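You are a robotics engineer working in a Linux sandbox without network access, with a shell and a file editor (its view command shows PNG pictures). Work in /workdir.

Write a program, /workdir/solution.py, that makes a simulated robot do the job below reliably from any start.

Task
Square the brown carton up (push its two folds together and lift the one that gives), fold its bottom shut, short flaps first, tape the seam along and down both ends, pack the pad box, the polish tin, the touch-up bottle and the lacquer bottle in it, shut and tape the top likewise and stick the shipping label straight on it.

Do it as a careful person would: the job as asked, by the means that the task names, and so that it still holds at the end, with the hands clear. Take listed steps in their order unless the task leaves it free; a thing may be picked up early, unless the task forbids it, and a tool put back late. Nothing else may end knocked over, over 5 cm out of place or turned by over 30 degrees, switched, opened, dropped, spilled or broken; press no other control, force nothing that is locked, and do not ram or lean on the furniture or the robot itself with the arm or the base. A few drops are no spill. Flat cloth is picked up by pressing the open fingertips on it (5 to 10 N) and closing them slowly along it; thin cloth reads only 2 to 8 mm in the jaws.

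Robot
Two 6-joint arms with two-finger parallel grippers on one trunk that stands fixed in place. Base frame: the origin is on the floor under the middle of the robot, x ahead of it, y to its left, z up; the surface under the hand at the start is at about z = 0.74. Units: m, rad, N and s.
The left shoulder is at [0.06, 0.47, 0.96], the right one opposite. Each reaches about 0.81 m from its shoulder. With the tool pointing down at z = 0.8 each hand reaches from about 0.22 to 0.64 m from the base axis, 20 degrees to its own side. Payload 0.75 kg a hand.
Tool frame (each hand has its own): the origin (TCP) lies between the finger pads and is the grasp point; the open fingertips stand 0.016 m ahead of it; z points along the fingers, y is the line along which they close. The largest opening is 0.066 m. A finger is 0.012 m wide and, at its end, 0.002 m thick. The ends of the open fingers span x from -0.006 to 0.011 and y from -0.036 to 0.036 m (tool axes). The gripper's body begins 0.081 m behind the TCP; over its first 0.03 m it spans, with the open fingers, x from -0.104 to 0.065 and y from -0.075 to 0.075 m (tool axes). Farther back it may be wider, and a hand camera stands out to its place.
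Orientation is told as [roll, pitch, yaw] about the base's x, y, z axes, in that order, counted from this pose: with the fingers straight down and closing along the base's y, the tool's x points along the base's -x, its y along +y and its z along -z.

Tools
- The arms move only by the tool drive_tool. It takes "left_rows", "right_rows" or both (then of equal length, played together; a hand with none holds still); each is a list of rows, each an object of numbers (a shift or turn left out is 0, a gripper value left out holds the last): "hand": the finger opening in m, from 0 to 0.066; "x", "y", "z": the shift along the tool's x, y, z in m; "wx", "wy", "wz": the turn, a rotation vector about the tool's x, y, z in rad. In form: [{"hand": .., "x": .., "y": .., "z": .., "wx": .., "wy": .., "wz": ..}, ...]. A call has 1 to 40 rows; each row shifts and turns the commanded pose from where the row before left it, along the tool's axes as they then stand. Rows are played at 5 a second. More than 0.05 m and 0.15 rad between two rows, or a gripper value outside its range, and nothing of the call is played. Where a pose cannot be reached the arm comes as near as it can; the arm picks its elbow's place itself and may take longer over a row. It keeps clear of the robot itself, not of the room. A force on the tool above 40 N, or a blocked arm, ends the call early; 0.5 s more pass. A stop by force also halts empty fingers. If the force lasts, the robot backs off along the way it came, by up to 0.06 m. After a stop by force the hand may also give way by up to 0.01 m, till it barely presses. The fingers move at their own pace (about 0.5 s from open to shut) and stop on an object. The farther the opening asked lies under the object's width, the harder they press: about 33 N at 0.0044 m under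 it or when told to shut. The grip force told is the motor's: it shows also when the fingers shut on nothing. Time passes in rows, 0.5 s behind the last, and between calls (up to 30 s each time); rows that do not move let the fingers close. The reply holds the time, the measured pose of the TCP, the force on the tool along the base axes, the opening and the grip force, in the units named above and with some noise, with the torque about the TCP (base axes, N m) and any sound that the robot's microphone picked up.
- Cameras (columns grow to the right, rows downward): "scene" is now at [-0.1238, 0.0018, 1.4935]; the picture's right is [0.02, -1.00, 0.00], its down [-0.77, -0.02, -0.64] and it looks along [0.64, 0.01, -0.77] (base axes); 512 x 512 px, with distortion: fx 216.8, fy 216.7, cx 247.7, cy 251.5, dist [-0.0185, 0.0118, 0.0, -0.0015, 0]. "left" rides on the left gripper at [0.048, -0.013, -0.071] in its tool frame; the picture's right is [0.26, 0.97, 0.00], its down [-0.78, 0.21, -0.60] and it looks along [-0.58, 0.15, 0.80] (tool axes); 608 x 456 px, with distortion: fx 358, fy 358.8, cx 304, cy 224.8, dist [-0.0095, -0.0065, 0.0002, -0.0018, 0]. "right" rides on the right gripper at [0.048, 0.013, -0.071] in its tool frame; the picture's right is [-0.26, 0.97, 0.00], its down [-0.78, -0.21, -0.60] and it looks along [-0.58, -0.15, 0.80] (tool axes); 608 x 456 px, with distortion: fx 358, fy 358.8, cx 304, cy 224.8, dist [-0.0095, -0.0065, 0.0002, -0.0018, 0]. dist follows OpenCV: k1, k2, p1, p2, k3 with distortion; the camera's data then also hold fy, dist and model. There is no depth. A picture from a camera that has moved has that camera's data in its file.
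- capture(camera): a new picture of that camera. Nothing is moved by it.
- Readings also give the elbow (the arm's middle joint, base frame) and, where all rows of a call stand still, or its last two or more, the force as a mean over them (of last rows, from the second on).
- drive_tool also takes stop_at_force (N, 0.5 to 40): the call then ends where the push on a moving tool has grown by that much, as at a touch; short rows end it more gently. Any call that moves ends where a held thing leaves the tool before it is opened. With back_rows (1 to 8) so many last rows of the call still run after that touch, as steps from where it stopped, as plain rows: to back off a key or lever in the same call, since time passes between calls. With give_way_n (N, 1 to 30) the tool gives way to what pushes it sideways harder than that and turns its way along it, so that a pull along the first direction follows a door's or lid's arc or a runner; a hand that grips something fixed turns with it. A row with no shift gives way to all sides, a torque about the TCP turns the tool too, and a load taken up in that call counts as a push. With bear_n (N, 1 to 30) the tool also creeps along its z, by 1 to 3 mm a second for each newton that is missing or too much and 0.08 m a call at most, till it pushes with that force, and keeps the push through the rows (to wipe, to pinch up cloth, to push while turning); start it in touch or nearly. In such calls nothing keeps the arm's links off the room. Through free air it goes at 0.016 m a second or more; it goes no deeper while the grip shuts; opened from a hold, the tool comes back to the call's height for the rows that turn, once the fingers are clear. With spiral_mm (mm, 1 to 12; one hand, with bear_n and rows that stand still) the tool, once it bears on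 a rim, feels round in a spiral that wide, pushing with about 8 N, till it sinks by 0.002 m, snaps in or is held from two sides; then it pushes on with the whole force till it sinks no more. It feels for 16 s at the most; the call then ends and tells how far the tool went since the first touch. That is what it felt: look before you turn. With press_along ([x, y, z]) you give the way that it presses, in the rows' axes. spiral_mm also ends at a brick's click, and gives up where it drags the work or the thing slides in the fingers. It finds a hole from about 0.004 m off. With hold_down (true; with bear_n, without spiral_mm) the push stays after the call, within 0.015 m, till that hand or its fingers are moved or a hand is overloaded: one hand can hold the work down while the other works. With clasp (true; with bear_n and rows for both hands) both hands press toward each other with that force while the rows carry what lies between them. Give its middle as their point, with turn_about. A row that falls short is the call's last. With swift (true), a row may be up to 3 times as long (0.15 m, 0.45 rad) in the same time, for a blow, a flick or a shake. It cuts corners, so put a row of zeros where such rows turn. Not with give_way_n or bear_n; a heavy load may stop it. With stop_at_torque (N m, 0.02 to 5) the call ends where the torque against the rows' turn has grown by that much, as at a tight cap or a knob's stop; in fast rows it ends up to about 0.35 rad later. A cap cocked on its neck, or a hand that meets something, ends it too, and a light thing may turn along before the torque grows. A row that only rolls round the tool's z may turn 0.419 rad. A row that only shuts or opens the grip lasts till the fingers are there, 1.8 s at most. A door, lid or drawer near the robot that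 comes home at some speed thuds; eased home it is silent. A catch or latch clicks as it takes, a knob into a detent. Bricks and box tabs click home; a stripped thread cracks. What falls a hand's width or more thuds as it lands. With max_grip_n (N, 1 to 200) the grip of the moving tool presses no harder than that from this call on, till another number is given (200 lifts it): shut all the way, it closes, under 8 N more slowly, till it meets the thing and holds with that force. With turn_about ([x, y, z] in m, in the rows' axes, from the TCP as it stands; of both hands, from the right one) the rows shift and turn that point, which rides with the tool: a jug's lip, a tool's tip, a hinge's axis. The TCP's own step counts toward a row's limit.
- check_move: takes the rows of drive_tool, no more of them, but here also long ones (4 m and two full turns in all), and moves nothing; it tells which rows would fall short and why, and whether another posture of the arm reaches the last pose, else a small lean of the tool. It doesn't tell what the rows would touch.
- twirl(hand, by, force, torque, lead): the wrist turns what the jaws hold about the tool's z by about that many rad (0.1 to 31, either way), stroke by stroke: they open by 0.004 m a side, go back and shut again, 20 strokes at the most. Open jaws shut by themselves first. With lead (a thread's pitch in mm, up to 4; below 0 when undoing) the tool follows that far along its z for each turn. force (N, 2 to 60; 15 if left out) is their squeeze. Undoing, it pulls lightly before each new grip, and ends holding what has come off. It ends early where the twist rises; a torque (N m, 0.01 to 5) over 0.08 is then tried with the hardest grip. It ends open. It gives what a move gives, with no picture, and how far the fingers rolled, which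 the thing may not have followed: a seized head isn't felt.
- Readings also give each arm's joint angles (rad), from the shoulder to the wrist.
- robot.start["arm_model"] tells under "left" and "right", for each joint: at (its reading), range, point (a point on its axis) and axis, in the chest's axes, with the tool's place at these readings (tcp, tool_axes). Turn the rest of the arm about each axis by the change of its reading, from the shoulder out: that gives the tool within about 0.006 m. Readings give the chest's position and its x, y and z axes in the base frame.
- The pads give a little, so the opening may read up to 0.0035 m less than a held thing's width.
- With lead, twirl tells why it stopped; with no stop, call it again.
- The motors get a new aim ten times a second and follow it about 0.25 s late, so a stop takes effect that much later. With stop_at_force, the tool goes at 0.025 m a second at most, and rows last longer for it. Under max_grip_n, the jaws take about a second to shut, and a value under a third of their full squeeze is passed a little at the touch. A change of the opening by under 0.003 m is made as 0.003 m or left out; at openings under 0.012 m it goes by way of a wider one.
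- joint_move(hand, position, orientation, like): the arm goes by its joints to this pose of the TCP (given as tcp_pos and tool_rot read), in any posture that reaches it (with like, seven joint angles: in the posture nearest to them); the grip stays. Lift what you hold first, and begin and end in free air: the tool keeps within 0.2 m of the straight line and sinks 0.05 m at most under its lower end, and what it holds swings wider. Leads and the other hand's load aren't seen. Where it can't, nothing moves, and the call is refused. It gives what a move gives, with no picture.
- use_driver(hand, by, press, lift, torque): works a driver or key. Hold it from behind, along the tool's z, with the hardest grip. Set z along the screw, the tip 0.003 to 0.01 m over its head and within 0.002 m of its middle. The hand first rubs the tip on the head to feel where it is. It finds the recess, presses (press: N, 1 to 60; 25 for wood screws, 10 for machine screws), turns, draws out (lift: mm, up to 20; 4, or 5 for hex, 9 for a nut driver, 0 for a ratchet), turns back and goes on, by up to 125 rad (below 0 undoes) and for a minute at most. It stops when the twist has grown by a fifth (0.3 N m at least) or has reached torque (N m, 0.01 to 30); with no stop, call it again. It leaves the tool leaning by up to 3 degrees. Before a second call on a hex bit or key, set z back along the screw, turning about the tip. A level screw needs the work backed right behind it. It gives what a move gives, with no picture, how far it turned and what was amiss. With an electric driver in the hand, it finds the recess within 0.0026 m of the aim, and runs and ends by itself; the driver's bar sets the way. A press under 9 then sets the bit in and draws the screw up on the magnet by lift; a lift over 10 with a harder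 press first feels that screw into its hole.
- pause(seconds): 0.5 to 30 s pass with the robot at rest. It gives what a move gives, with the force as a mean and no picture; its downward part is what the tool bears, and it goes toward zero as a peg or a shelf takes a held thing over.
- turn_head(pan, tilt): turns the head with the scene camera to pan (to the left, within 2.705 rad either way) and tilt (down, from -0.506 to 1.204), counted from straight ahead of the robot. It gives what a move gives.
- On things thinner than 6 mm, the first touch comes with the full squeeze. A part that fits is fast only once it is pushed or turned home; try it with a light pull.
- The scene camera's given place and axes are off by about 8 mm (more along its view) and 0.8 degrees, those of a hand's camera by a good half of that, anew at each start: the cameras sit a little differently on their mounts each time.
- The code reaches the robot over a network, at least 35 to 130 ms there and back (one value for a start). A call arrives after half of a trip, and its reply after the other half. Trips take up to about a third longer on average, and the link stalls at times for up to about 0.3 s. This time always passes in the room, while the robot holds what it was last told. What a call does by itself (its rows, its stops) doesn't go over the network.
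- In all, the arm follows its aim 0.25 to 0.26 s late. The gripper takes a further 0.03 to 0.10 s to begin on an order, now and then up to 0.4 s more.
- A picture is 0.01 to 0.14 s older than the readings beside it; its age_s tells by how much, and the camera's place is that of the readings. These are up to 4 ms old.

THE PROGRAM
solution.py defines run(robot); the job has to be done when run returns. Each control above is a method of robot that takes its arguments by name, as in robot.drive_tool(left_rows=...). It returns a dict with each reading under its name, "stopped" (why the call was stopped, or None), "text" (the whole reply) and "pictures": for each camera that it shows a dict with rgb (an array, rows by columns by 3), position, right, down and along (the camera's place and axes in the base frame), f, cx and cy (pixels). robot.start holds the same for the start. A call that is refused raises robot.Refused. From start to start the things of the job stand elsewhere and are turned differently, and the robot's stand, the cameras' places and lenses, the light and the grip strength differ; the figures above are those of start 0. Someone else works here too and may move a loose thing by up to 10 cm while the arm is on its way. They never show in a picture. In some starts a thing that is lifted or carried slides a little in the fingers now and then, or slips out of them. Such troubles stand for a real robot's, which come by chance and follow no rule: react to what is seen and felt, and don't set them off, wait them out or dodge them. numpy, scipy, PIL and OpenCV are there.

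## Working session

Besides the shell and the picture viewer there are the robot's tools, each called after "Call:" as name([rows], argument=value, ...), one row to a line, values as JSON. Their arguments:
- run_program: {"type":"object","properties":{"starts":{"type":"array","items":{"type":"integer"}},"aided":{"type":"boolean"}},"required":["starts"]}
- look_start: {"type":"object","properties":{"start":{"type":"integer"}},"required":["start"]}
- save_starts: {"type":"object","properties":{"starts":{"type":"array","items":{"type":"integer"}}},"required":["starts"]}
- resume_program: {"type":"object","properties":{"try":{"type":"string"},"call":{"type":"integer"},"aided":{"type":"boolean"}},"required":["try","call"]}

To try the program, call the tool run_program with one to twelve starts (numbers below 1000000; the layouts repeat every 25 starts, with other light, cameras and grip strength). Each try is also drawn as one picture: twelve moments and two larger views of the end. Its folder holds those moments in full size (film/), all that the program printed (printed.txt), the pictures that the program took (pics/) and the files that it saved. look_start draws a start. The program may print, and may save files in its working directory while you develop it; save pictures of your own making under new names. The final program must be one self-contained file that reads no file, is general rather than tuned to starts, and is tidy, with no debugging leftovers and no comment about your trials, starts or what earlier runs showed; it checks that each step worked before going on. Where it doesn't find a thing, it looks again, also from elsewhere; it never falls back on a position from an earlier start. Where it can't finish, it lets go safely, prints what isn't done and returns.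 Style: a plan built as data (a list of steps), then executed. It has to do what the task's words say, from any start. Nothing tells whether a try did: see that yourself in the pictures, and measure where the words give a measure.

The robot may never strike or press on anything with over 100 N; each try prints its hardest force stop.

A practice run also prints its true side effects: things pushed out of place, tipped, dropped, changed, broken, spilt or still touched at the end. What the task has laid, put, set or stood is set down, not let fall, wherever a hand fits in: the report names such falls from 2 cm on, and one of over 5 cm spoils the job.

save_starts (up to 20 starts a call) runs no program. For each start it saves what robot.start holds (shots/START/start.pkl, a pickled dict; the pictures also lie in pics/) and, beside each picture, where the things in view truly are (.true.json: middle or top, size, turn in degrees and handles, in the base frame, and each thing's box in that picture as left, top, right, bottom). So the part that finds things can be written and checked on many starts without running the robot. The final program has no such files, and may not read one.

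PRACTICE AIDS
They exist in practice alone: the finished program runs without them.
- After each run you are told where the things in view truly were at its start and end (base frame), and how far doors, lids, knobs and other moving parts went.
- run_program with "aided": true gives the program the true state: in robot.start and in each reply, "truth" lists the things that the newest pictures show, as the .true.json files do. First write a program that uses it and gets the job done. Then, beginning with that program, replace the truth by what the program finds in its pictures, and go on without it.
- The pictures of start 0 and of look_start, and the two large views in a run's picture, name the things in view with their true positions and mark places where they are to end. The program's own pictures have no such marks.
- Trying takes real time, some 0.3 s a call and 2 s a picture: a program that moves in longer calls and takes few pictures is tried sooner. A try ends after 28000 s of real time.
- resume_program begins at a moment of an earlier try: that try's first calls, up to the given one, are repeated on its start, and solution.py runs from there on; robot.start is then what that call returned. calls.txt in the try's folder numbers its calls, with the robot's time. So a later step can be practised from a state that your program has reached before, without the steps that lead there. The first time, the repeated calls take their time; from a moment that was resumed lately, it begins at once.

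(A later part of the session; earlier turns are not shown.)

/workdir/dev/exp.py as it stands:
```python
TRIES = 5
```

```bash
cd /workdir && cat src/e_box.py src/g_goods.py
```

```text
# ---------------------------------------------------------------- the standing carton
# Its frame lies in the middle of its upper rim, with x along the seam.

BOTTOM_SITE = Site(level(0.345, 0.015, TABLE, 41), (0.15, 0, 0.12, 0.04), 0.015)     # to fold and tape its bottom
TURNING_SITE = Site(level(0.36, -0.04, TABLE, 90), (0.245, -0.05, 0.03, 0.06), 0.06)   # to turn it over
TOP_SITE = Site(level(0.35, 0.003, TABLE, 42), (0.16, 0, 0.075, 0.045), 0.04)         # to pack, fold and tape its top
LABEL_SITE = Site(level(0.37, -0.07, TABLE, 90), (0.14, -0.1, 0.075, 0.1), 0.08)      # to label it
CLASP = 5                                                                             # the force that it is lifted with


def note_standing(job):
    flare = max(0, *(-FLAP * sin(angle) for angle in job.flaps[1::2]))
    job.body.things['carton'] = [block(job.carton, (-LENGTH / 2 - CARD, LENGTH / 2 + CARD),
                                       (-WIDTH / 2 - CARD - flare, WIDTH / 2 + CARD + flare),
                                       (TABLE - job.carton.p[2], max(CARD, *(FLAP * cos(angle) for angle in job.flaps))))]


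def look_at_standing(job):
    def shape_for(opened, *flaps):
        return carton_shape(opened, flaps, job.lower)

    stages = ((0, 0), (0, -45), (90, -45), (90, 0), (90, 45), (90, 90))
    guesses = [(job.opened, *job.flaps)] + [(90, *stage, *stage) for stage in stages]
    job.opened, *flaps = look_at_carton(job, shape_for, guesses, (6, 15, 20, 15, 20))
    job.flaps = vec(*flaps)
    note_standing(job)


def look(job):
    (look_at_standing if job.stands else look_at_lying)(job)


def cage_pose(leans, play):
    """The open fingers either side of one of two opposite corners."""
    def pose(side, x, y, z, yaw, lift, gap):
        box, sign = level(x, y, z, yaw), -INWARD[side]
        on_end = box.at(sign * (LENGTH / 2 + CARD + play), sign * (WIDTH / 2 + CARD - 0.028), lift - 0.0185)
        on_side = box.at(sign * (LENGTH / 2 + CARD - 0.046), sign * (WIDTH / 2 + CARD + 0.0025), lift - 0.0185)
        inward = np.cross(UP, unit(on_side - on_end))
        return fingertips_at((on_end + on_side) / 2 - inward * gap, leaning(inward, leans[side]), TIP_BACK, norm(on_side - on_end))
    return pose


def cage_lean(arm, keys):
    """The lean nearest to the usual one with which an arm can go through these keys, clear of the robot's deck."""
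    def merit(lean):
        ways = ways_through(arm.side, cage_pose({arm.side: lean}, 0), keys)
        start, least = best_start(arm.side, ways)
        gaps = [gaps_to_blocks(arm.balls(q), FIXTURES[1:2])[0] for q in trace(arm.side, ways, start)[::4]] if least > 0 else [0]
        return min(least, 0.15) + 15 * min(*gaps, 0.005)
    return max((35, 30, 40, 25, 45, 20), key=merit)


def slide_box(job, site, distance, angle):
    """Slides and turns the standing carton to a place, caged between the hands by two corners."""
    goal = place_at(job, site)
    for _ in range(3):
        start = job.carton
        if is_near(start, goal, distance, angle):
            return
        here, beyond = (*start.p, start.yaw), np.clip(goal.yaw - start.yaw, -4, 3.5)        # it lags in the cage
        there = (*goal.p[:2], start.p[2], goal.yaw + beyond)
        after = (*there[:3], goal.yaw)
        keys = [(*here, 0.03, 0.05), (*here, 0, 0.02), (*here, 0, 0), (*there, 0, 0),
                (*after, 0, 0), (*after, 0, 0.02), (*after, 0.03, 0.05)]
        play = 0 if job.lower else 0.0025       # with both ends open it must not be squeezed
        pose = cage_pose({side: cage_lean(arm, keys) for side, arm in job.body.arms.items()}, play)
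        approach_carton(job, pose, keys)
        job.body.sweep(SIDES, pose, keys, step=0.009)
        job.carton = level(*after)
        note_standing(job)
        look_at_standing(job)
    require(is_near(job.carton, goal, 2 * distance, 2 * angle), 'the carton does not come along')


def clasp_way(side, x, y, z, yaw, roll, gap, force):
    """The open fingertips flat on one end wall; at roll 0 the hand's bulky side is up."""
    axis = heading(yaw)
    inward, across = INWARD[side] * axis, turn_about(axis, roll) @ -UP
    tilt = np.interp(roll, (0, 180), (8, -8))
    R = axes_from(inward * cos(tilt) + across * sin(tilt), across)
    point = vec(x, y, z) - inward * (LENGTH / 2 + CARD + gap + 0.006 * abs(sin(tilt)))
    return fingertips_at(point, R, opening=WIDE, force=inward * force)


def clasping_keys(place, height):
    """From beside the carton till it hangs between the hands; `place` is the point between them, its yaw and their roll."""
    x, y, z, yaw, roll = place
    return [(x, y, z + 0.03, yaw, roll, 0.035, 0), (*place, 0.013, 0), (*place, 0.004, 0), (*place, 0, 0),
            (*place, 0, CLASP / 2), (*place, 0, CLASP), (x, y, height, yaw, roll, 0, CLASP)]


def roll_box(job, start, end, height):
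    """Clasps the carton by its end walls, lifts it and rolls it over."""
    lift, lower = clasping_keys(start, height), clasping_keys(end, height)[::-1]
    approach_carton(job, clasp_way, lift, lower)
    job.body.sweep(SIDES, clasp_way, lift)
    job.body.sweep(SIDES, clasp_way, [lift[-1], lower[0]], step=0.011)


def set_box_down(job, end, height):
    """Lowers the clasped carton. Where it has slid or rolled between the fingers, the hands make up for that."""
    def slipped(across, up, angle, back=0.0):
        return placed(axis * Frame(ZERO, turn_about((1, 0, 0), back)) * Frame(vec(0, across, up), turn_about((1, 0, 0), angle)), shape)

    def rolling(back):
        return [(x, y, height, yaw, roll + angle, 0, CLASP) for angle in (0, back)]

    def can_roll(back):
        keys = rolling(1.1 * back) + clasping_keys((x, y, z, yaw, roll + 1.1 * back), height)[::-1]
        return all(trace(side, ways_through(side, clasp_way, keys), arm.q) for side, arm in job.body.arms.items())

    x, y, z, yaw, roll = end
    axis, views = level(x, y, height, yaw), [job.eyes.snap(camera) for camera in ('scene', *SIDES)]
    shape = placed(level(x, y, z, yaw).inverse * job.carton, carton_shape(job.opened, job.flaps, job.lower))
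    slip = max((fit(views, lambda v: (slipped(*v), [view.frame for view in views]), (0, 0, angle), (0.01, 0.01, 10),
                    (0.025, 0.015, 0.008, 0.004)) for angle in (0, -20, 20)), key=lambda result: result.support)
    if slip.support > 0.55 and norm(slip.values * (1, 1, 0.001)) > 0.01:
        back = next(filter(can_roll, np.linspace(-slip.values[2], 0, 6)), 0)
        job.body.sweep(SIDES, clasp_way, rolling(back))
        end = x, y, height + TABLE + 0.001 - corners_of(slipped(*slip.values, back))[:, 2].min(), yaw, roll + back
    note_standing(job)
    job.body.sweep(SIDES, clasp_way, clasping_keys(end, height)[::-1], step=0.007)


def turn_box_over(job):
    """Rolls the carton from its top flaps onto its taped bottom."""
    slide_box(job, TURNING_SITE, 0.015, 6)
    x, y, _ = place_at(job, TURNING_SITE).p
    end = x, y, 0.8115, 90, 0
    roll_box(job, (*job.carton.p[:2], 0.843, job.carton.yaw, 180), end, 0.882)
    job.carton = level(x, y, TABLE + HEIGHT + 0.0015, 90)
    job.opened, job.flaps, job.lower = 180 - job.opened, vec(0, 0, 0, 0), 90
    set_box_down(job, end, 0.882)


def is_turned(job):
    look(job)
    return job.lower == 90


def flap_way(hinge, out, R, opening, angle, radius, gap, push, face=1):
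    """The fingertips on a flap that is folded in by `angle`: on its outer face (1) or its inner (-1)."""
    along = UP * cos(angle) - out * sin(angle)
    normal = face * (out * cos(angle) + UP * sin(angle))
    point = hinge + along * radius + normal * (CARD * (face > 0) + gap + 0.006 * abs(normal @ R[:, 0]))
    return fingertips_at(point, R, opening=opening, force=-normal * push)


def short_flap_pose(box, across):
    """A hand that stands `across` the flap grips it with its outer finger's pad; one that does not fits into the carton."""
    def pose(side, angle, radius, gap, push):
        out, opening = -INWARD[side] * box.R[:, 0], 0.03 * across
        R = leaning(out, -np.interp(angle, (70, 110), (20, 12)) - 15 * across) @ yawed(90 * across)
        way = flap_way(box.p + out * LENGTH / 2 - UP * CARD, out, R, opening, angle, radius, gap, push)
        return way._replace(p=way.p - np.sign(R[:, 1] @ out) * R[:, 1] * opening / 2)
    return pose


def long_flap_pose(box, face=1):
    def pose(side, angle, radius, gap, push):
        out = -INWARD[side] * box.R[:, 1]
        R = leaning(-out, np.interp(angle, (-50, 0, 25), (8, 20, 45)) if face > 0 else np.interp(angle, (-75, 0), (25, 38)))
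        return flap_way(box.p + out * WIDTH / 2, out, R, WIDE, angle, radius, gap, push, face)
    return pose


def bend_flaps(job, pose, near, bend, seconds, away):
    """Both hands come near a pair of flaps, bend them, hold them so and leave them."""
    body = job.body
    bend, away = near[-1:] + bend, bend[-1:] + away
    approach_carton(job, pose, near, bend, away)
    body.sweep(SIDES, pose, near)
    body.settle(*SIDES)
    body.sweep(SIDES, pose, bend, step=0.004)
    body.wait(seconds)
    body.sweep(SIDES, pose, away, step=0.006)


def flare_long_flaps(job, site, flare):
    """Bends both long flaps outward, so that they spring back to about `flare` and a hand fits between them."""
    slide_box(job, site, *((0.015, 6) if job.flaps[1::2].min() < -15 else (0.008, 3.5)))
    start = max(job.flaps[1::2].max(), 0)
    bend_flaps(job, long_flap_pose(job.carton, face=-1), near=[(start, 0.1, 0.02, 0), (start, 0.055, 0.02, 0)],
               bend=[(start, 0.055, 0.008, 0), (-25, 0.05, 0.003, 4), (-50, 0.043, 0, 5), (flare - 32, 0.038, 0, 5.5)], seconds=4,
               away=[(-45, 0.045, 0, 0), (-30, 0.055, 0.015, 0), (-25, 0.085, 0.04, 0)])
    job.flaps[1::2] = flare
    note_standing(job)


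def are_long_flaps_out(job, flare):
    look(job)
    return job.flaps[1::2].max() < flare + 18


def fold_short_flaps(job, site):
    """Folds both short flaps down, then far in, and holds them so that they spring back to about level.

    The first push is made with the pads, as the open carton would buckle between slippery fingers.
    """
    slide_box(job, site, 0.015, 6)
    if job.flaps[::2].min() < 25:
        bend_flaps(job, short_flap_pose(job.carton, across=True), near=[(0, 0.09, 0.02, 0), (0, 0.06, 0.008, 0)],
                   bend=[(5, 0.06, 0, 0), (45, 0.058, 0, 2), (90, 0.055, 0, 3)], seconds=5,
                   away=[(60, 0.056, 0, 0), (30, 0.058, 0.004, 0), (20, 0.07, 0.025, 0)])
        job.flaps[::2] = 48
        look(job)
    start = np.clip(job.flaps[::2].min(), 0, 70)
    bend_flaps(job, short_flap_pose(job.carton, across=False), near=[(start, 0.06, 0.04, 0), (start, 0.053, 0.01, 0)],
               bend=[(start, 0.053, 0, 0), (90, 0.05, 0, 2.5), (149, 0.047, 0, 6)], seconds=30,
               away=[(120, 0.047, 0.002, 1), (80, 0.047, 0.004, 0), (60, 0.047, 0.02, 0), (30, 0.06, 0.04, 0)])
    job.flaps[::2] = 90


def are_short_flaps_down(job):
    look(job)
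    return job.flaps[::2].min() > 70


def fold_long_flaps(job, site):
    """Folds both long flaps down; they spring back half way.

    While they lean outward, upright fingers push their edges: a push on their faces would lift the carton.
    """
    if job.attempt and job.flaps[1::2].max() < 25:      # the short flaps may be in their way
        for action in (partial(flare_long_flaps, flare=-35), fold_short_flaps):
            action(job, site)
            look(job)
    slide_box(job, site, 0.015, 6)
    start = job.flaps[1::2].min()
    near = ([(start, 0.095, 0.02, 0), (start - 15, 0.075, 0.01, 0), (start + 10, 0.045, 0, 2)] if start < 0
            else [(start, 0.06, 0.04, 0), (start, 0.045, 0.012, 0), (start, 0.045, 0, 0)])
    bend = [key for key in ((-35, 0.045, 0, 2), (0, 0.043, 0, 5), (30, 0.045, 0, 7), (90, 0.045, 0, 7)) if key[0] > near[2][0]]
    bend_flaps(job, long_flap_pose(job.carton), near[:2], near[2:] + bend, seconds=8,
               away=[(45, 0.045, 0, 0), (30, 0.045, 0, 0), (30, 0.06, 0.03, 0)])
    job.flaps[1::2] = 50


def are_long_flaps_down(job):
    look(job)
    return job.flaps[1::2].min() > 35


# ---------------------------------------------------------------- the goods

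SQUEEZE = 12
PARKING = [(0.5, -0.49), (0.41, -0.55), (0.5, -0.61), (0.41, -0.67), (0.59, -0.55), (0.5, -0.72)]

# A good's place in the carton: along and across the seam, the floor's height there, and how the hand may hold it.
Berth = namedtuple('Berth', 'along across floor facing styles')


def hold_on(good, facing, lean, offset=0.0, roll=0, skew=0):
    """The tool in a good's frame: its bulky side toward `facing`, its pads `offset` along from the middle."""
    R = yawed(facing + skew) @ turn_about((1, 0, 0), roll) @ leaning(vec(1, 0, 0), lean)
    height = min(good.spans[0][2][1] - 0.009, 0.054)
    return Frame(heading(facing) * offset + UP * height - R @ vec(TIP_MIDDLE, 0, TIP - 0.007), R)


def hold_styles(good):
    """The leans and slants that a good may be taken with, the plainest first."""
    leans = (*range(10, 61, 10), -40, -50)
    if is_round(good):
        styles = itertools.product(leans, (0,), (0, -8, 8), (0,))
    else:
        styles = itertools.product((0, *leans), (0, -0.015, -0.025), (0, -8, 8, -16, 16), (0, -10, 10, -20, 20))
    return sorted(styles, key=lambda style: np.abs(style) @ (0.5, 800, 2.5, 2))


def descent(side, way, height, slant=0.0):
    """Ways that come down to this one, leaning away from the shoulder where the reach needs it.

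    With a slant they come from behind the fingers, so that the hand's camera has the goal in view.
    """
    def most_leeway(tool):
        return max(map(leeway, joint_choices(side, tool)), default=-1)

    wanted, sideways = min(0.2, most_leeway(way) - 0.005), np.cross(way.p - SHOULDER[side], UP)
    ways, lean, back = [way], 0, UP - slant * way.R[:, 2] * (1, 1, 0)
    for rise in height * np.linspace(0, 1, 6 + int(height / 0.015))[1:] ** 1.3:
        while most_leeway(high := Way(way.p + back * rise, turn_about(sideways, lean) @ way.R)) < wanted and lean < 40:
            lean += 2
        ways.insert(0, high)
    return ways


def opening_for(good):
    return min(WIDE, np.ptp(good.spans[0][1]) + 0.026)


def ease_of(job, side, good, tool):
    """How well an arm can come down to a tool pose, by its leeway and its gap to other things; or None."""
    if max(map(leeway, joint_choices(side, tool)), default=-1) < 0.035:
        return None
    ways = descent(side, Way(*tool), 0.06, 1)
    start, least = best_start(side, ways)
    if least < 0.03:
        return None
    track = trace(side, ways, start)
    gap = min(job.body.room(side, q, opening_for(good), [good.name])[1:-1].min() for q in track[::-4])
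    q = track[-1]
    balls = job.body.arms[side].balls(q, opening_for(good))
    over_table = balls[:, 2] - balls[:, 3] - TABLE
    if gap < 0.002 or abs(q[4]) < STRAIGHT or over_table[[0, 4]].min() < 0.002 or over_table[8:].min() < 0.005:
        return None
    return 3 * min(least, 0.2) + 15 * min(gap, 0.03) - 0.08 * abs(q[5]) - 0.05 * abs(q[3])


def easiest(job, side, good, options):
    """Of these frames and holds for a good, the pair that an arm manages best; or None."""
    rated = [(ease, option) for option in options if (ease := ease_of(job, side, good, option[0] * option[1]))]
    return max(rated, key=lambda pair: pair[0])[1] if rated else None


def hold_for(job, side, good, frame, style):
    option = easiest(job, side, good, [(frame, hold_on(good, facing, *style))
                                       for facing in range(0, 360, 5 if is_round(good) else 180)])
    return option and option[1]


def plan_carry(job, side, good, goals):
    """A hold that an arm can take a good with, and the first of the lists of goals that it can then set it on; or None."""
    for style in hold_styles(good):
        hold = hold_for(job, side, good, job.places[good.name], style)
        for frames in goals if hold else ():
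            option = easiest(job, side, good, [(frame, hold) for frame in frames])
            if option:
                return good, side, hold, option[0]
    return None


def parking_goals(job, good):
    """The free places beside the right arm; the pad box is to point to the shoulder, so that it is easily taken again."""
    goals = []
    for x, y in PARKING:
        if all(norm(job.places[other.name].p[:2] - (x, y)) > 0.09 for other in GOODS if other is not good):
            outward = azimuth_of(vec(x, y, 0) - SHOULDER['right'])
            turns = range(0, 360, 15) if is_round(good) else (0, -20, 20, 180, 160, 200)
            goals.append([level(x, y, TABLE, outward + angle) for angle in turns])
    return goals


def relay_goals(job, good):
    """Places on the flat carton from where the right arm can take a good on."""
    spots = [job.carton * level(x, y, FLAT_HEIGHT, 0) for x, y in ((0.02, -0.12), (0.07, -0.15), (-0.03, -0.1))]
    goals = [[spot * level(0, 0, 0, angle) for angle in range(0, 360, 15)] for spot in spots]
    return [[frame for frame in frames if is_round(good) or hold_for(job, 'right', good, frame, (30,))] for frames in goals]


def pick_good(job, good, side, hold):
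    body, (length, width, height) = job.body, np.ptp(good.spans[0], axis=1)
    ways = descent(side, Way(*(job.places[good.name] * hold)), 0.06, 1)
    body.travel({side: [ways[0]._replace(opening=WIDE)] + ways[1:]})
    ways = descent(side, Way(*(confirm(job, good, side) * hold)), 0.06, 1)
    body.follow({side: [way._replace(opening=opening_for(good)) for way in ways[:4]]})
    body.settle(side)
    body.follow({side: ways[4:]})
    body.grip(side, 0.0, max_grip_n=SQUEEZE)
    body.wait(0.5)
    job.sure.discard(good.name)
    require(-0.007 < body.opening(side) - width < 0.012, f'the fingers missed the {good.name}')
    del body.things[good.name]
    job.held[side] = good, hold
    body.arms[side].load = Load(np.array([[*hold.local(UP * height / 2), norm((length, height)) / 2]]))
    body.arms[side].opening = width
    body.follow({side: descent(side, ways[-1], 0.05)[-2::-1]})


def set_good(job, side, frame, height, slant=1):
    """Sets down what a hand holds, from that height, and goes back up."""
    body, (good, hold) = job.body, job.held[side]
    ways = descent(side, raised(Way(*(frame * hold)), 0.002), height)
    body.travel({side: ways}, step=0.025)
    middle = len(ways) // 3
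    body.follow({side: ways[1:middle]})
    body.settle(side)
    require(body.opening(side) > 0.012, f'the {good.name} has slipped out')
    body.follow({side: ways[middle:]})
    body.arms[side].load = EMPTY
    body.grip(side, min(WIDE, body.opening(side) + 0.014), max_grip_n=200)
    del job.held[side]
    job.note(good, frame)
    body.follow({side: descent(side, ways[-1], height, slant)[-2::-1]})


def carry(job, good, side, hold, goal):
    if abs(job.body.arms[OTHER[side]].way.p[1]) < 0.35:
        job.body.rest(OTHER[side])
    pick_good(job, good, side, hold)
    set_good(job, side, goal, 0.06)
    job.body.grip(side, WIDE)
    confirm(job, good, side)


def is_parked(job, good):
    frame = job.places[good.name]
    return good.name in job.sure and frame.is_upright and frame.p[1] < PARKING[0][1] + 0.03


def plan_parking(job, goods):
    """The next carry for one of these goods. What the right arm cannot reach, the left one hands on by way of the flat carton."""
    plans = itertools.chain((plan_carry(job, 'right', good, parking_goals(job, good)) for good in goods),
                            (plan_carry(job, 'left', good, relay_goals(job, good)) for good in goods
                             if job.opened == 2 and not job.is_on_carton(job.places[good.name].p)))
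    plan = next(filter(None, plans), None)
    require(plan, f'the {goods[0].name} is out of reach')
    return plan


def set_goods_aside(job):
    """Clears the middle of the table."""
    for good in GOODS:
        if good.name not in job.sure:
            find(job, good)
    while waiting := [good for good in GOODS if not is_parked(job, good)]:
        waiting.sort(key=lambda good: norm(job.places[good.name].p - SHOULDER['right']))
        carry(job, *plan_parking(job, waiting))


def are_goods_aside(job):
    return all(is_parked(job, good) for good in GOODS)


def pack(job, good, berth):
    """Stands a good on the carton's floor, clear of where the flaps will swing."""
    def best_hold():
        return next(filter(None, (hold_for(job, 'right', good, job.places[good.name], style) for style in berth.styles)), None)

    body = job.body
    find(job, good)
    if not best_hold():
        carry(job, *plan_parking(job, [good]))
    hold = best_hold()
    require(hold, f'the {good.name} is out of reach')
    look(job)
    body.rest('left')
    box = job.carton
    goal = box * level(berth.along, berth.across, TABLE + berth.floor - box.p[2], berth.facing - azimuth_of(-hold.R[:, 0]))
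    pick_good(job, good, 'right', hold)
    body.travel({'right': descent('right', Way(*(goal * hold)), 0.197)}, step=0.025)
    confirm_carton(job)
    set_good(job, 'right', goal, 0.195, slant=0)
    del body.things[good.name]


def is_packed(job, good):
    """Looks where the good was set down; failing that, on the table and then all over the carton's floor."""
    def is_inside(frame):
        return (np.abs(floor.local(frame.p)[:2]) < (LENGTH / 2, WIDTH / 2)).all()

    floor, last = job.carton * level(0, 0, TABLE + 0.006 - job.carton.p[2], 0), job.places[good.name]
    if is_inside(last) and measure(good, [job.eyes.peer('right', last.at(*good.spot), -UP, 0.3)], last, 0.02):
        return True
    found = locate(job, good)
    if found and not is_inside(found):
        return False
    job.body.things.pop(good.name, None)
    for slant in (0, 0.25, -0.25):
        views = [job.eyes.peer('right', floor.p, floor.R[:, 1] * slant - UP, 0.3)]
        for along in (-0.06, 0, 0.06):
            near = floor * level(along, 0, 0, 0)
            if (measure(good, views, near, 0.055, good.turns)
                    or (good in BOTTLES and measure(good, views, near * TOPPLED, 0.055, range(0, 360, 12)))):
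                return True
    return False
```

```bash
cd /workdir && cat dev/hook.py dev/vo.py dev/sum.sh mk.sh
```

```text
# ======== dev only
import pickle, glob, time, traceback, sys, io
np.set_printoptions(suppress=True, linewidth=200, precision=3)
LOGF = [None]; JOB = [None]; LASTFIT = [None]; WATCH = []
def log(*a):
    if LOGF[0] is None: LOGF[0] = open('log.txt', 'w')
    print(*a, file=LOGF[0], flush=True)
def short(n): return n.replace('brown carton', 'c').replace(' ', '_')
def caller(k=2, n=2):
    f, o = sys._getframe(k), []
    while f and len(o) < n:
        if f.f_code.co_name not in ('g', 'call', 'play', 'follow', 'order', 'snap', '<listcomp>', '<genexpr>'): o.append(f.f_code.co_name)
        f = f.f_back
    return '<'.join(o)
class Proxy:
    def __init__(s, robot, n=0):
        s._r = robot; s.start = robot.start; s.Refused = robot.Refused; s.n = n; s.T = {}; s.ncap = 0; s.last = robot.start; s.seen = {}; s.note(robot.start, '')
    def note(s, r, name):
        if not r.get('truth'): return
        s.T = {short(x['name']): x for x in r['truth']}
        for k, x in s.T.items():
            if 'centre' in x and 'yaw' in x:
                o = s.seen.get(k); held = JOB[0] and any(short(t.name) in k for t, _ in JOB[0].held.values())
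                if o and not held and not o[2] and (norm(vec(*o[0]['centre']) - x['centre']) > .004 or abs(o[0].get('tilt', 0) - x.get('tilt', 0)) > 8) and (k != 'c' or 'sweep' not in caller(3, 1)):
                    log('   MOVED #%d-%d' % (o[1], s.n), k, o[0]['centre'], o[0]['yaw'], '->', x['centre'], x['yaw'], 'tilt', x.get('tilt'), caller(3, 3))
                s.seen[k] = x, s.n, held
    def __getattr__(s, name):
        if name.startswith('_'): raise AttributeError(name)
        f = getattr(s._r, name)
        def call(**k):
            r = f(**k); s.n += 1; s.note(r, name)
            if name == 'capture':
                c = k['camera']; pickle.dump(dict(cam=c, tag=caller(2, 2), n=s.n, pic=r['pictures'][c], rep={a: v for a, v in s.last.items() if a not in ('pictures', 'text', 'truth')}, truth=r.get('truth')), open('cap%03d.pkl' % s.ncap, 'wb')); s.ncap += 1
            else:
                s.last = r
                for l in r['text'].split('\n'):
                    if l and not l.startswith(('left_', 'right_', 'time:', 'chest ', 'head pan', 'left joints allow', 'right joints allow', 'stops so far', 'truth')): log('   > #%d' % s.n, l[:200], '|', caller(2, 2))
            return r
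        return call
def mm(v): return '(%s)' % ' '.join('%d' % round(x * 1000) for x in v)
def carton_truth():
    t = JOB[0].body.robot.T; o = sorted('%s=%d' % (''.join(w[0] for w in n.replace('back', 'k').split('_')[1:3]), x['now']) for n, x in t.items() if 'now' in x and (abs(x['now']) > 1.5 or 'wall' in n) and 'back_wall' not in n and 'right_wall' not in n)
    if 'c_left_wall' in t and 'c_right_wall' in t and t['c_left_wall']['now'] > 45: o.append('mid' + mm((vec(*t['c_left_wall']['centre']) + t['c_right_wall']['centre']) / 2))
    if 'c' in t: o.append('c%s y%d t%d' % (mm(t['c']['centre']), t['c']['yaw'], t['c']['tilt']))
    return ' '.join(o)
def thing_truth(name):
    x = next((x for k, x in JOB[0].body.robot.T.items() if k.endswith(short(name))), None)
    if not x: return None
    if 'gun' in name: return level(*x['centre'], x['yaw']) * level(.1415, -.0505, 0, 0), x['tilt']
    return level(*x['centre'][:2], x['foot_top_z'][0], x['yaw'] + 90 * ('label' in name)), x['tilt']
def stamp(): r = JOB[0].body.robot; return '#%d c%d' % (r.n, r.ncap)
def _wrap(name):
    f = getattr(Body, name)
    def g(self, *a, **k):
        try: return f(self, *a, **k)
        finally:
            if JOB[0] is not None and not (name == 'wait' and (a or [k.get('seconds')])[0] < 1):
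                for c in WATCH: self.robot.capture(camera=c)
                log('  ', stamp(), caller(2, 1), ','.join('%.3g' % v for v in a[2][-1]) if name == 'sweep' else 'wait', carton_truth(), '| miss', *[mm(self.miss(s)) for s in SIDES], 'op', mm([self.opening(s) for s in SIDES]), roller_truth())
    setattr(Body, name, g)
_wrap('sweep'); _wrap('wait')
_fit = fit
def fit(views, model, guess, *a, **k):
    r = _fit(views, model, guess, *a, **k); who = caller(2, 1)
    LASTFIT[0] = r
    if who != 'measure' and JOB[0]: log('   fit', stamp(), who, 'sup %.2f seen %d' % (r.support, r.seen), r.values[:9])
    return r
_measure = measure
def measure(thing, views, guess, *a, **k):
    r = _measure(thing, views, guess, *a, **k); t = thing_truth(thing.name); f = LASTFIT[0]
    log('   meas', stamp(), caller(2, 2), thing.name, 'sup %.2f seen %d' % (f.support, f.seen), r and '%s y%d' % (mm(r.p), r.yaw), t and ('err %s y%.1f' % (mm(r.p - t[0].p), 0 if is_round(thing) else wrap(r.yaw - t[0].yaw, 180)) if r else 'guess off %s' % mm(guess.p - t[0].p)), t and 'tilt %d' % t[1])
    return r
_hunt = hunt
def hunt(job, thing, views, **k):
    r = _hunt(job, thing, views, **k); t = thing_truth(thing.name)
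    log('   hunt', stamp(), thing.name, *['%s y%d' % (mm(f.p[:2]), f.yaw) for f in r[:3]], '| true', t and '%s y%d' % (mm(t[0].p), t[0].yaw)); return r
_look = look_at_carton
def look_at_carton(job, *a):
    r = None
    try: r = _look(job, *a); return r
    finally: log('   LOOK', stamp(), mm(job.carton.p), 'y%.1f' % job.carton.yaw, None if r is None else np.round(r).astype(int), '| true', carton_truth())
_carry = carry
def carry(job, good, side, hold, goal):
    log('   carry', good.name, side, 'lean %d' % np.degrees(np.arccos(-hold.R[2, 2])), mm(job.places[good.name].p), '->', mm(goal.p)); _carry(job, good, side, hold, goal)
_let_go = let_go
def let_go(job):
    log('   LET GO', stamp(), 't=%d' % job.body.reply['time']); _let_go(job)
_print = print
class P_(pickle.Pickler):
    def persistent_id(s, o):
        if isinstance(o, Thing): return next(k for k, v in globals().items() if v is o)
        if (isinstance(o, type) or callable(o)) and getattr(o, '__name__', None) in globals() and globals()[o.__name__] is o: return o.__name__
class U_(pickle.Unpickler):
    def persistent_load(s, n): return globals()[n]
def save(job, text):
    r = job.body.robot; job.body.robot = None; rep = job.body.reply; job.body.reply = {k: v for k, v in rep.items() if k != 'pictures'}
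    with open('state_%04d_%d.pkl' % (r.n, round(rep['left_tcp_pos'][0] * 1e4) * 100000 + round(abs(rep['right_tcp_pos'][1]) * 1e4)), 'wb') as f: P_(f).dump((job, text))
    job.body.robot = r; job.body.reply = rep
def load(robot, path):
    job, text = U_(open(path, 'rb')).load(); job.body.robot = Proxy(robot, int(path.split('state_')[1][:4])); return job, text
def logged(f, kind):
    def action(job):
        try: r = f(job)
        except Failure as x:
            log('   FAIL', stamp(), str(x)[:110], '@', '>'.join(x.name for x in traceback.extract_tb(sys.exc_info()[2])[1:] if x.name not in ('g', 'require', 'call', 'order', 'play', 'follow'))); raise
        if kind and not r: log('   FAIL check', stamp())
        return r
    return action
def carry_on(job, steps):
    for step in steps:
        save(job, step.text); log('##', step.text, stamp(), 't=%d' % job.body.reply['time'])
        if not carry_out(job, step._replace(action=logged(step.action, 0), check=logged(step.check, 1), tries=min(step.tries, TRIES))):
            print('Not done:', step.text); return False
        if step.text == UNTIL: break
    save(job, 'end'); log('## end', stamp(), 't=%d' % job.body.reply['time']); return True
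def start_number():
    import os, re
    m = re.search(r'start(\d+)', os.getcwd()); return m and int(m.group(1))
def begin(robot):
    if RESUME is None: job, text = Job(Proxy(robot)), PLAN[0].text
    else:
        r = RESUME
        if isinstance(r, dict):
            st = start_number()
            if st is None:
                pic = next(iter(robot.start['pictures'].values()))
                def same(st):
                    run, call = r[st]; L = open('/workdir/runs/%03d_start%d/log.txt' % (run, st)).read(); c = int(L.split('#%d c' % call)[-1].split()[0])
                    d = pickle.load(open('/workdir/runs/%03d_start%d/cap%03d.pkl' % (run, st, c - 1), 'rb')); return norm(vec(*d['pic']['position']) - pic['position']) + abs(d['pic']['f'] - pic['f'])
                st = min(r, key=same)
            r = r[st][0], st, r[st][1]
        job, text = load(robot, glob.glob('/workdir/runs/%03d_start%d/state_%04d_*.pkl' % r)[0]); log('resumed', r)
        for k, v in dict(attempt=0, sure=set(job.places), gun_home=None, pinch=None, stands=job.carton is not None and job.carton.p[2] > .8).items():
            if not hasattr(job, k): setattr(job, k, v)
        for a in job.body.arms.values():
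            if not hasattr(a, 'rows'): a.rows = 999
    JOB[0] = job; return job, text
def run(robot):
    job, text = begin(robot); texts = [s.text for s in PLAN]
    if carry_on(job, PLAN[texts.index(FROM or text):]): print('done')
RESUME = None; FROM = None; UNTIL = None; TRIES = 9
def stepwise(n_rows, cams=()):
    """split sweeps of the named callers into short pieces, with logs"""
    play = Body.play
    def g(self, tracks, **k):
        L = max(map(len, tracks.values()))
        if not any(w in caller(2, 3) for w in SPLIT): return play(self, tracks, **k)
        for i in range(0, L, n_rows):
            play(self, {s: t[i:i + n_rows] for s, t in tracks.items()}, **k)
            for c in cams: self.robot.capture(camera=c)
            log('     .', stamp(), i, EXTRA[0]())
    Body.play = g
SPLIT = []; EXTRA = [lambda: carton_truth() + ' | ' + ' '.join(mm(JOB[0].body.miss(s)) for s in SIDES)]
def true_box():
    t = JOB[0].body.robot.seen; T = JOB[0].body.robot.T; job = JOB[0]
    if job.carton and 'c_left_wall' in T and 'c_right_wall' in T:
        a, b = vec(*T['c_left_wall']['centre']), vec(*T['c_right_wall']['centre']); yaw = job.carton.yaw + wrap(azimuth_of(a - b) - job.carton.yaw, 180)
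        job.true_box = level(*((a + b) / 2)[:2], job.carton.p[2], yaw)
    return getattr(job, 'true_box', None)
def roller_truth():
    job = JOB[0]; t = job.body.robot.T.get('red_tape_gun'); box = true_box()
    if not t or not box or 'left' not in job.held or job.held['left'][0] is not GUN or 'handles' not in t: return ''
    mine = job.body.tool('left') * job.held['left'][1].inverse
    def res(v):
        g = nudged(mine, v); return np.r_[(g.at(-.1415, .0505, 0) - t['centre']) / .0005, (g.at(-.2345, .0335, 0) - t['handles'][0]) / .0005, (np.degrees(np.arccos(g.R[2, 2])) - t['tilt']) / .5, v[:3] / .05]
    g = nudged(mine, least_squares(res, np.zeros(6)).x); L = box.inverse * g
    return 'ROLLER %s pitch %d roll %d yaw %d | mine %s' % (mm(L.p - UP * CARD), np.degrees(np.arctan2(-L.R[2, 0], -L.R[0, 0])), np.degrees(np.arcsin(L.R[2, 2])), np.degrees(np.arcsin(L.R[0, 2])), mm(job.carton.local(mine.p) - UP * CARD))
LAGS = []
_order = Body.order
def order(self, *a, **k):
    _order(self, *a, **k); reply = self.reply
    for s, a in self.arms.items():
        if a.rows < math.inf:
            aim = joints_near(s, a.aim, a.as_read(a.q))
            if aim is not None: LAGS.append(dict(n=self.robot.n, side=s, who=caller(2, 2), aim=aim, read=a.read_joints(reply), q=a.as_read(a.q), slack=a.slack.copy(), trim=a.trim.copy(), force=a.force, mass=a.load.mass, w=weight_torques(posture(s, a.q))))
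Body.order = order
_save = save
def save(job, text): _save(job, text); pickle.dump(LAGS, open('lags.pkl', 'wb'))
# offline vision harness: exec after src
import glob,pickle,sys,time,os
for f in sorted(glob.glob('/workdir/src/*.py')): exec(compile(open(f).read(),f,'exec'))
np.set_printoptions(suppress=True,linewidth=200,precision=4)
def caps(run,st='*'): return [pickle.load(open(f,'rb')) for f in sorted(glob.glob(glob.glob('/workdir/runs/%03d_start%s'%(run,st))[0]+'/cap*.pkl'))]
def startof(n): return pickle.load(open('/workdir/shots/%d/start.pkl'%n,'rb'))
class R_: pass
def eyes_for(n):
    r=R_(); r.start=startof(n); return Eyes(Body(r))
def view(e,d):
    e.body.reply=d['rep']; v=View(e,d['cam'],d['pic']); v.rgb=d['pic']['rgb']; v.truth={x['name'].replace('brown carton','c').replace(' ','_'):x for x in d.get('truth') or []}; v.tag=d.get('tag'); return v
def shot(n):
    e=eyes_for(n); s=e.body.reply; import json
    t=json.load(open(glob.glob('/workdir/shots/%d/pics/*scene.true.json'%n)[0]))
    return e,view(e,dict(rep=s,cam='scene',pic=s['pictures']['scene'],truth=t if isinstance(t,list) else t['things']))
def zoom(v,p,r=60,size=300,draw=None,img=None):
    u=v.project(np.array([p],float))[0]; k=size/(2*r); M=np.array([[k,0,size/2-k*u[0]],[0,k,size/2-k*u[1]]])
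    im=cv2.warpAffine(np.ascontiguousarray(v.rgb[:,:,::-1]) if img is None else img,M,(size,size),flags=cv2.INTER_CUBIC)
    if im.ndim==2: im=cv2.cvtColor((im*255).clip(0,255).astype(np.uint8),cv2.COLOR_GRAY2BGR)
    for pts,col in draw or []:
        for q in pts: cv2.circle(im,tuple(int(x) for x in np.round((M@np.r_[q,1])*8)),8,col,-1,cv2.LINE_AA,3)
    return im
def sheet(ims,cols):
    ims=list(ims)
    while len(ims)%cols: ims.append(ims[0]*0)
    cv2.imwrite('/tmp/m.png',np.vstack([np.hstack(ims[i:i+cols]) for i in range(0,len(ims),cols)]))
def true_flat(vs):
    t={}
    for v in vs: t.update(v.truth)
    a,c=(vec(*t[k]['centre']) for k in ('c_back_bottom_flap','c_back_top_flap')); yaw=azimuth_of(c-a)
    y2=t['c_inside']['yaw']+90; yaw=y2+np.clip(wrap(yaw-y2),-.5,.5)
    ps=[vec(*t[k]['centre'])+heading(yaw+90)*d for k,d in (('c_back_wall',.1399),('c_left_wall',-.030),('c',0),('c_back_top_flap',.1399),('c_back_bottom_flap',.1399)) if k in t]
    p=np.mean(ps,0); return level(p[0],p[1],TABLE,yaw)
def outl(v,shape,r=2):
    o=Outline(v,shape,v.frame,4); c=corners_of(shape); u=v.project(o.points(c)); vis=np.isfinite(v.sample(o.colours,u[:,None])[:,0]); o.match(v,u,r); m=v.project(o.points(c)); return [(u[vis],(0,0,255)),(m-o.normals*o.errors(v,c,v.frame)[:,None],(0,255,0))]
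def whole(v,draw,sc=.5):
    im=np.ascontiguousarray(v.rgb[:,:,::-1]).copy(); im[v.hidden]=im[v.hidden]//2+np.array([60,0,0],np.uint8)
    for pts,col in draw:
        for q in pts: cv2.circle(im,tuple(int(x) for x in np.round(q*8)),12,col,-1,cv2.LINE_AA,3)
    if v.camera=='scene': im=cv2.resize(im[130:358,96:400],(608,456))
    return cv2.resize(im,None,fx=sc,fy=sc,interpolation=cv2.INTER_AREA)
def rectify(v,frame,xs,ys,res,grid=.01):
    X,Y=np.meshgrid(np.arange(*xs,res),np.arange(ys[1],ys[0],-res)); u=v.project(frame.place(np.stack([X,Y,0*X],-1))).astype(np.float32)
    im=cv2.remap(np.ascontiguousarray(v.rgb[:,:,::-1]),u,None,cv2.INTER_CUBIC)
    for x in np.arange(math.ceil(xs[0]/grid),xs[1]/grid):
        for y in np.arange(math.ceil(ys[0]/grid),ys[1]/grid): cv2.circle(im,(round((x*grid-xs[0])/res),round((ys[1]-y*grid)/res)),1,(255,0,0) if x==0 or y==0 else (0,200,255),-1)
    return im
def calibrated(run,st):
    e=eyes_for(st); C=caps(run,st); vs=[view(e,d) for d in C]; cal=[v for v in vs if v.tag in('cal','first','second')]; f,r=e.calibrate(cal,FLAT.shape,true_flat(cal))
    for v in vs: v.align(e.errors)
    return e,vs
def true_frame(t,name):
    x=t[name.replace(' ','_')]
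    if 'gun' in name: return level(*x['centre'],x['yaw'])*level(.1415,-.0505,0,0)
    if 'label' in name: return level(*x['centre'],x['yaw']+90)
    return level(*x['centre'][:2],TABLE,x['yaw'])
class U_(pickle.Unpickler):
    def persistent_load(s, n): return globals()[n]
def state(run,st,call=None):
    fs=sorted(glob.glob('/workdir/runs/%03d_start%d/state_*.pkl'%(run,st))); f=fs[-1] if call is None else [x for x in fs if int(x.split('state_')[1][:4])<=call][-1]
    class U(U_):
        def find_class(s,m,n): return globals()[n] if n in globals() and not m.startswith(('numpy','builtins')) else super().find_class(m,n)
    return U(open(f,'rb')).load()
def cap(run,st,i): return pickle.load(open('/workdir/runs/%03d_start%d/cap%03d.pkl'%(run,st,i),'rb'))
#!/bin/sh
# failures and moves of a run, by start
for d in /workdir/runs/$1_start*; do echo "== ${d##*/}: $(tail -1 $d/printed.txt | cut -c1-150) $(grep '^##' $d/log.txt | tail -1)"; awk '/^##/{s=$0} /FAIL|MOVED/{if(s){print s;s=""}; print}' $d/log.txt | cut -c1-${2:-200}; done
#!/bin/sh
cd /workdir
if [ "$1" = final ]; then cat src/*.py > solution.py; else cat src/*.py dev/hook.py dev/exp.py > solution.py; fi
python -m py_compile solution.py && echo built
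```

```bash
cd /workdir && export OMP_NUM_THREADS=1 OPENBLAS_NUM_THREADS=1 && grep -n "lacquer\|touch-up" runs/084_start10/log.txt | cut -c1-190 | head -50; echo; grep -n "lacquer\|FAIL" runs/084_start15/log.txt | cut -c1-190 | head -40
```

```text
11:   hunt #89 c28 touch-up bottle (576 -299) y0 (533 -130) y0 (296 -102) y0 | true (575 -301 740) y51
12:   hunt #89 c28 lacquer bottle (536 -130) y0 (570 353) y0 (438 -93) y0 | true (537 -132 740) y-23
17:   meas #122 c38 inspect<locate lacquer bottle sup 0.76 seen 140 (536 -129 740) y0 err (-1 3 0) y0.0 tilt 0
18:   meas #128 c40 inspect<locate touch-up bottle sup 0.72 seen 137 (576 -299 740) y0 err (1 2 0) y0.0 tilt 0
23:   carry touch-up bottle right lean 9 (576 -299 740) -> (410 -550 740)
24:   meas #148 c43 confirm<pick_good touch-up bottle sup 0.84 seen 104 (577 -298 740) y0 err (2 3 0) y0.0 tilt 0
29:   meas #167 c45 inspect<locate touch-up bottle sup 0.14 seen 140 None guess off (25 -45 3) tilt 90
30:   hunt #174 c48 touch-up bottle (530 -227) y0 | true (551 -255 737) y26
31:   meas #180 c50 inspect<locate touch-up bottle sup 0.12 seen 136 None guess off (-21 28 3) tilt 90
32:   hunt #180 c50 touch-up bottle (557 -288) y108 (229 -11) y-96 (338 -116) y168 | true (551 -255 737) y26
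33:   meas #186 c52 inspect<locate touch-up bottle sup 0.58 seen 154 (568 -285 755) y115 err (17 -30 18) y0.0 tilt 90
34:   carry touch-up bottle right lean 50 (568 -285 755) -> (410 -550 740)
35:   meas #190 c53 confirm<pick_good touch-up bottle sup 0.73 seen 119 (567 -285 755) y115 err (16 -30 18) y0.0 tilt 90
36:   meas #207 c54 confirm<carry touch-up bottle sup 0.72 seen 88 (411 -553 740) y2 err (5 -2 0) y0.0 tilt 0
37:   carry lacquer bottle right lean 9 (536 -129 740) -> (500 -610 740)
38:   meas #213 c55 confirm<pick_good lacquer bottle sup 0.76 seen 101 (536 -129 740) y0 err (-1 3 0) y0.0 tilt 0
43:   meas #232 c57 inspect<locate lacquer bottle sup 0.14 seen 134 None guess off (-39 -14 3) tilt 90
44:   hunt #239 c60 lacquer bottle (699 -18) y0 (224 356) y0 (201 162) y0 | true (625 -281 737) y56
45:   meas #246 c62 inspect<locate lacquer bottle sup 0.21 seen 133 None guess off (74 263 3) tilt 90
46:   meas #252 c64 inspect<locate lacquer bottle sup 0.09 seen 109 None guess off (-400 637 3) tilt 90
47:   hunt #252 c64 lacquer bottle (565 375) y-72 (720 134) y96 (566 -515) y119 | true (625 -281 737) y56
48:   meas #258 c66 inspect<locate lacquer bottle sup 0.12 seen 156 None guess off (-60 656 18) tilt 90
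49:   meas #265 c68 inspect<locate lacquer bottle sup 0.22 seen 147 None guess off (95 415 18) tilt 90
50:   hunt #272 c71 lacquer bottle (699 -81) y0 (693 -30) y0 (590 -273) y0 | true (625 -281 737) y56
51:   meas #278 c73 inspect<locate lacquer bottle sup 0.15 seen 134 None guess off (74 200 3) tilt 90
52:   meas #284 c75 inspect<locate lacquer bottle sup 0.09 seen 136 None guess off (68 251 3) tilt 90
53:   hunt #284 c75 lacquer bottle (190 -424) y96 (619 -248) y-59 (186 -392) y-84 | true (625 -281 737) y56
54:   meas #290 c77 inspect<locate lacquer bottle sup 0.37 seen 41 None guess off (-435 -143 18) tilt 90
55:   meas #296 c79 inspect<locate lacquer bottle sup 0.41 seen 160 None guess off (-6 33 18) tilt 90
56:   hunt #303 c82 lacquer bottle (699 -30) y0 (539 310) y0 (738 159) y0 | true (625 -281 737) y56
57:   meas #311 c84 inspect<locate lacquer bottle sup 0.18 seen 136 None guess off (74 251 3) tilt 90
58:   meas #317 c86 inspect<locate lacquer bottle sup 0.11 seen 138 None guess off (-86 591 3) tilt 90
59:   hunt #317 c86 lacquer bottle (621 302) y132 (297 114) y168 (746 142) y119 | true (625 -281 737) y56
60:   meas #323 c88 inspect<locate lacquer bottle sup 0.11 seen 163 None guess off (-4 583 18) tilt 90
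61:   meas #331 c90 inspect<locate lacquer bottle sup 0.09 seen 154 None guess off (-328 395 18) tilt 90
62:   FAIL #331 c90 the lacquer bottle is not to be seen @ set_goods_aside>find
65:   meas #339 c92 inspect<locate lacquer bottle sup 0.18 seen 131 None guess off (-39 -14 3) tilt 90
66:   hunt #346 c95 lacquer bottle (201 -61) y0 (201 42) y0 (493 -21) y0 | true (625 -281 737) y56
67:   meas #353 c97 inspect<locate lacquer bottle sup 0.24 seen 49 None guess off (-424 220 3) tilt 90
68:   meas #360 c99 inspect<locate lacquer bottle sup 0.11 seen 97 None guess off (-424 323 3) tilt 90
69:   hunt #360 c99 lacquer bottle (568 -240) y-36 (638 -325) y96 (720 137) y96 | true (625 -281 737) y56
70:   meas #366 c101 inspect<locate lacquer bottle sup 0.32 seen 155 None guess off (-57 41 18) tilt 90
71:   meas #372 c103 inspect<locate lacquer bottle sup 0.19 seen 156 None guess off (13 -44 18) tilt 90
72:   hunt #379 c106 lacquer bottle (696 -84) y0 (181 405) y0 (201 -36) y0 | true (625 -281 737) y56
73:   meas #385 c108 inspect<locate lacquer bottle sup 0.16 seen 134 None guess off (71 197 3) tilt 90
74:   meas #391 c110 inspect<locate lacquer bottle sup 0.32 seen 19 None guess off (-444 686 3) tilt 90
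75:   hunt #391 c110 lacquer bottle (462 -491) y-120 (184 473) y-96 (287 392) y0 | true (625 -281 737) y56
76:   meas #397 c112 inspect<locate lacquer bottle sup 0.08 seen 153 None guess off (-163 -210 18) tilt 90
77:   meas #403 c114 inspect<locate lacquer bottle sup 0.13 seen 55 None guess off (-441 754 18) tilt 90
78:   hunt #411 c117 lacquer bottle (699 -30) y0 (479 144) y0 (579 353) y0 | true (625 -281 737) y56

12:   hunt #88 c28 lacquer bottle (487 -178) y0 (402 402) y0 (527 7) y0 | true (484 -183 740) y155
17:   meas #122 c38 inspect<locate lacquer bottle sup 0.71 seen 133 (488 -179 740) y0 err (4 4 0) y0.0 tilt 0
20:   carry lacquer bottle right lean 9 (488 -179 740) -> (500 -490 740)
21:   meas #131 c41 confirm<pick_good lacquer bottle sup 0.74 seen 96 (488 -179 740) y0 err (4 4 0) y0.0 tilt 0
23:   FAIL #140 c41 stopped in row 4 (right hand): the held thing left the tool; the commanded pose is now the measured one @ set_goods_aside>carry>carry>set_good>travel
25:   FAIL check #144 c41
26:   meas #150 c43 inspect<locate lacquer bottle sup 0.09 seen 128 None guess off (-62 -54 5) tilt 90
27:   hunt #157 c46 lacquer bottle (201 321) y0 (201 230) y0 (602 -164) y0 | true (574 -197 735) y145
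28:   meas #163 c48 inspect<locate lacquer bottle sup 0.16 seen 49 None guess off (-373 518 5) tilt 90
29:   meas #169 c50 inspect<locate lacquer bottle sup 0.08 seen 89 None guess off (-373 427 5) tilt 90
30:   hunt #169 c50 lacquer bottle (651 -146) y-168 (620 -217) y119 (744 -37) y0 | true (574 -197 735) y145
31:   meas #175 c52 inspect<locate lacquer bottle sup 0.14 seen 151 None guess off (77 51 20) tilt 90
32:   meas #181 c54 inspect<locate lacquer bottle sup 0.15 seen 152 None guess off (46 -20 20) tilt 90
33:   hunt #188 c57 lacquer bottle (536 4) y0 (747 21) y0 (747 -42) y0 | true (574 -197 735) y145
34:   meas #194 c59 inspect<locate lacquer bottle sup 0.12 seen 130 None guess off (-38 201 17) tilt 90
35:   meas #203 c61 inspect<locate lacquer bottle sup 0.10 seen 130 None guess off (173 218 5) tilt 90
36:   hunt #203 c61 lacquer bottle (618 -156) y-144 (524 -25) y-48 (732 201) y-24 | true (574 -197 735) y145
37:   meas #213 c63 inspect<locate lacquer bottle sup 0.25 seen 153 None guess off (44 41 20) tilt 90
38:   meas #219 c65 inspect<locate lacquer bottle sup 0.06 seen 145 None guess off (-50 172 32) tilt 90
39:   hunt #226 c68 lacquer bottle (750 -39) y0 (539 -24) y0 (198 102) y0 | true (574 -197 735) y145
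40:   meas #233 c70 inspect<locate lacquer bottle sup 0.17 seen 134 None guess off (176 158 5) tilt 90
41:   meas #239 c72 inspect<locate lacquer bottle sup 0.13 seen 126 None guess off (-35 173 5) tilt 90
42:   hunt #239 c72 lacquer bottle (559 -214) y59 (636 380) y-59 (326 403) y0 | true (574 -197 735) y145
43:   meas #246 c74 inspect<locate lacquer bottle sup 0.23 seen 151 None guess off (-15 -17 20) tilt 90
44:   meas #252 c76 inspect<locate lacquer bottle sup 0.09 seen 162 None guess off (62 577 20) tilt 90
45:   FAIL #252 c76 the lacquer bottle is not to be seen @ set_goods_aside>find
47:   FAIL check #254 c76
48:   meas #260 c78 inspect<locate lacquer bottle sup 0.09 seen 125 None guess off (-62 -54 5) tilt 90
49:   hunt #267 c81 lacquer bottle (533 4) y0 (602 -164) y0 (753 -15) y0 | true (574 -197 735) y145
50:   meas #274 c83 inspect<locate lacquer bottle sup 0.12 seen 130 None guess off (-41 201 17) tilt 90
51:   meas #281 c85 inspect<locate lacquer bottle sup 0.13 seen 140 None guess off (28 33 5) tilt 90
52:   hunt #281 c85 lacquer bottle (620 -220) y119 (582 -164) y12 (743 -38) y0 | true (574 -197 735) y145
53:   meas #287 c87 inspect<locate lacquer bottle sup 0.17 seen 158 None guess off (46 -23 20) tilt 90
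54:   meas #293 c89 inspect<locate lacquer bottle sup 0.15 seen 157 None guess off (8 33 20) tilt 90
55:   hunt #300 c92 lacquer bottle (201 -438) y0 (747 21) y0 (493 470) y0 | true (574 -197 735) y145
56:   meas #306 c94 inspect<locate lacquer bottle sup 0.11 seen 46 None guess off (-373 -241 5) tilt 90
57:   meas #312 c96 inspect<locate lacquer bottle sup 0.12 seen 121 None guess off (173 218 5) tilt 90
58:   hunt #312 c96 lacquer bottle (553 -181) y12 (541 -182) y-59 (222 -368) y-96 | true (574 -197 735) y145
59:   meas #319 c98 inspect<locate lacquer bottle sup 0.17 seen 162 None guess off (-21 16 20) tilt 90
60:   meas #325 c100 inspect<locate lacquer bottle sup 0.18 seen 151 None guess off (-33 15 20) tilt 90
```

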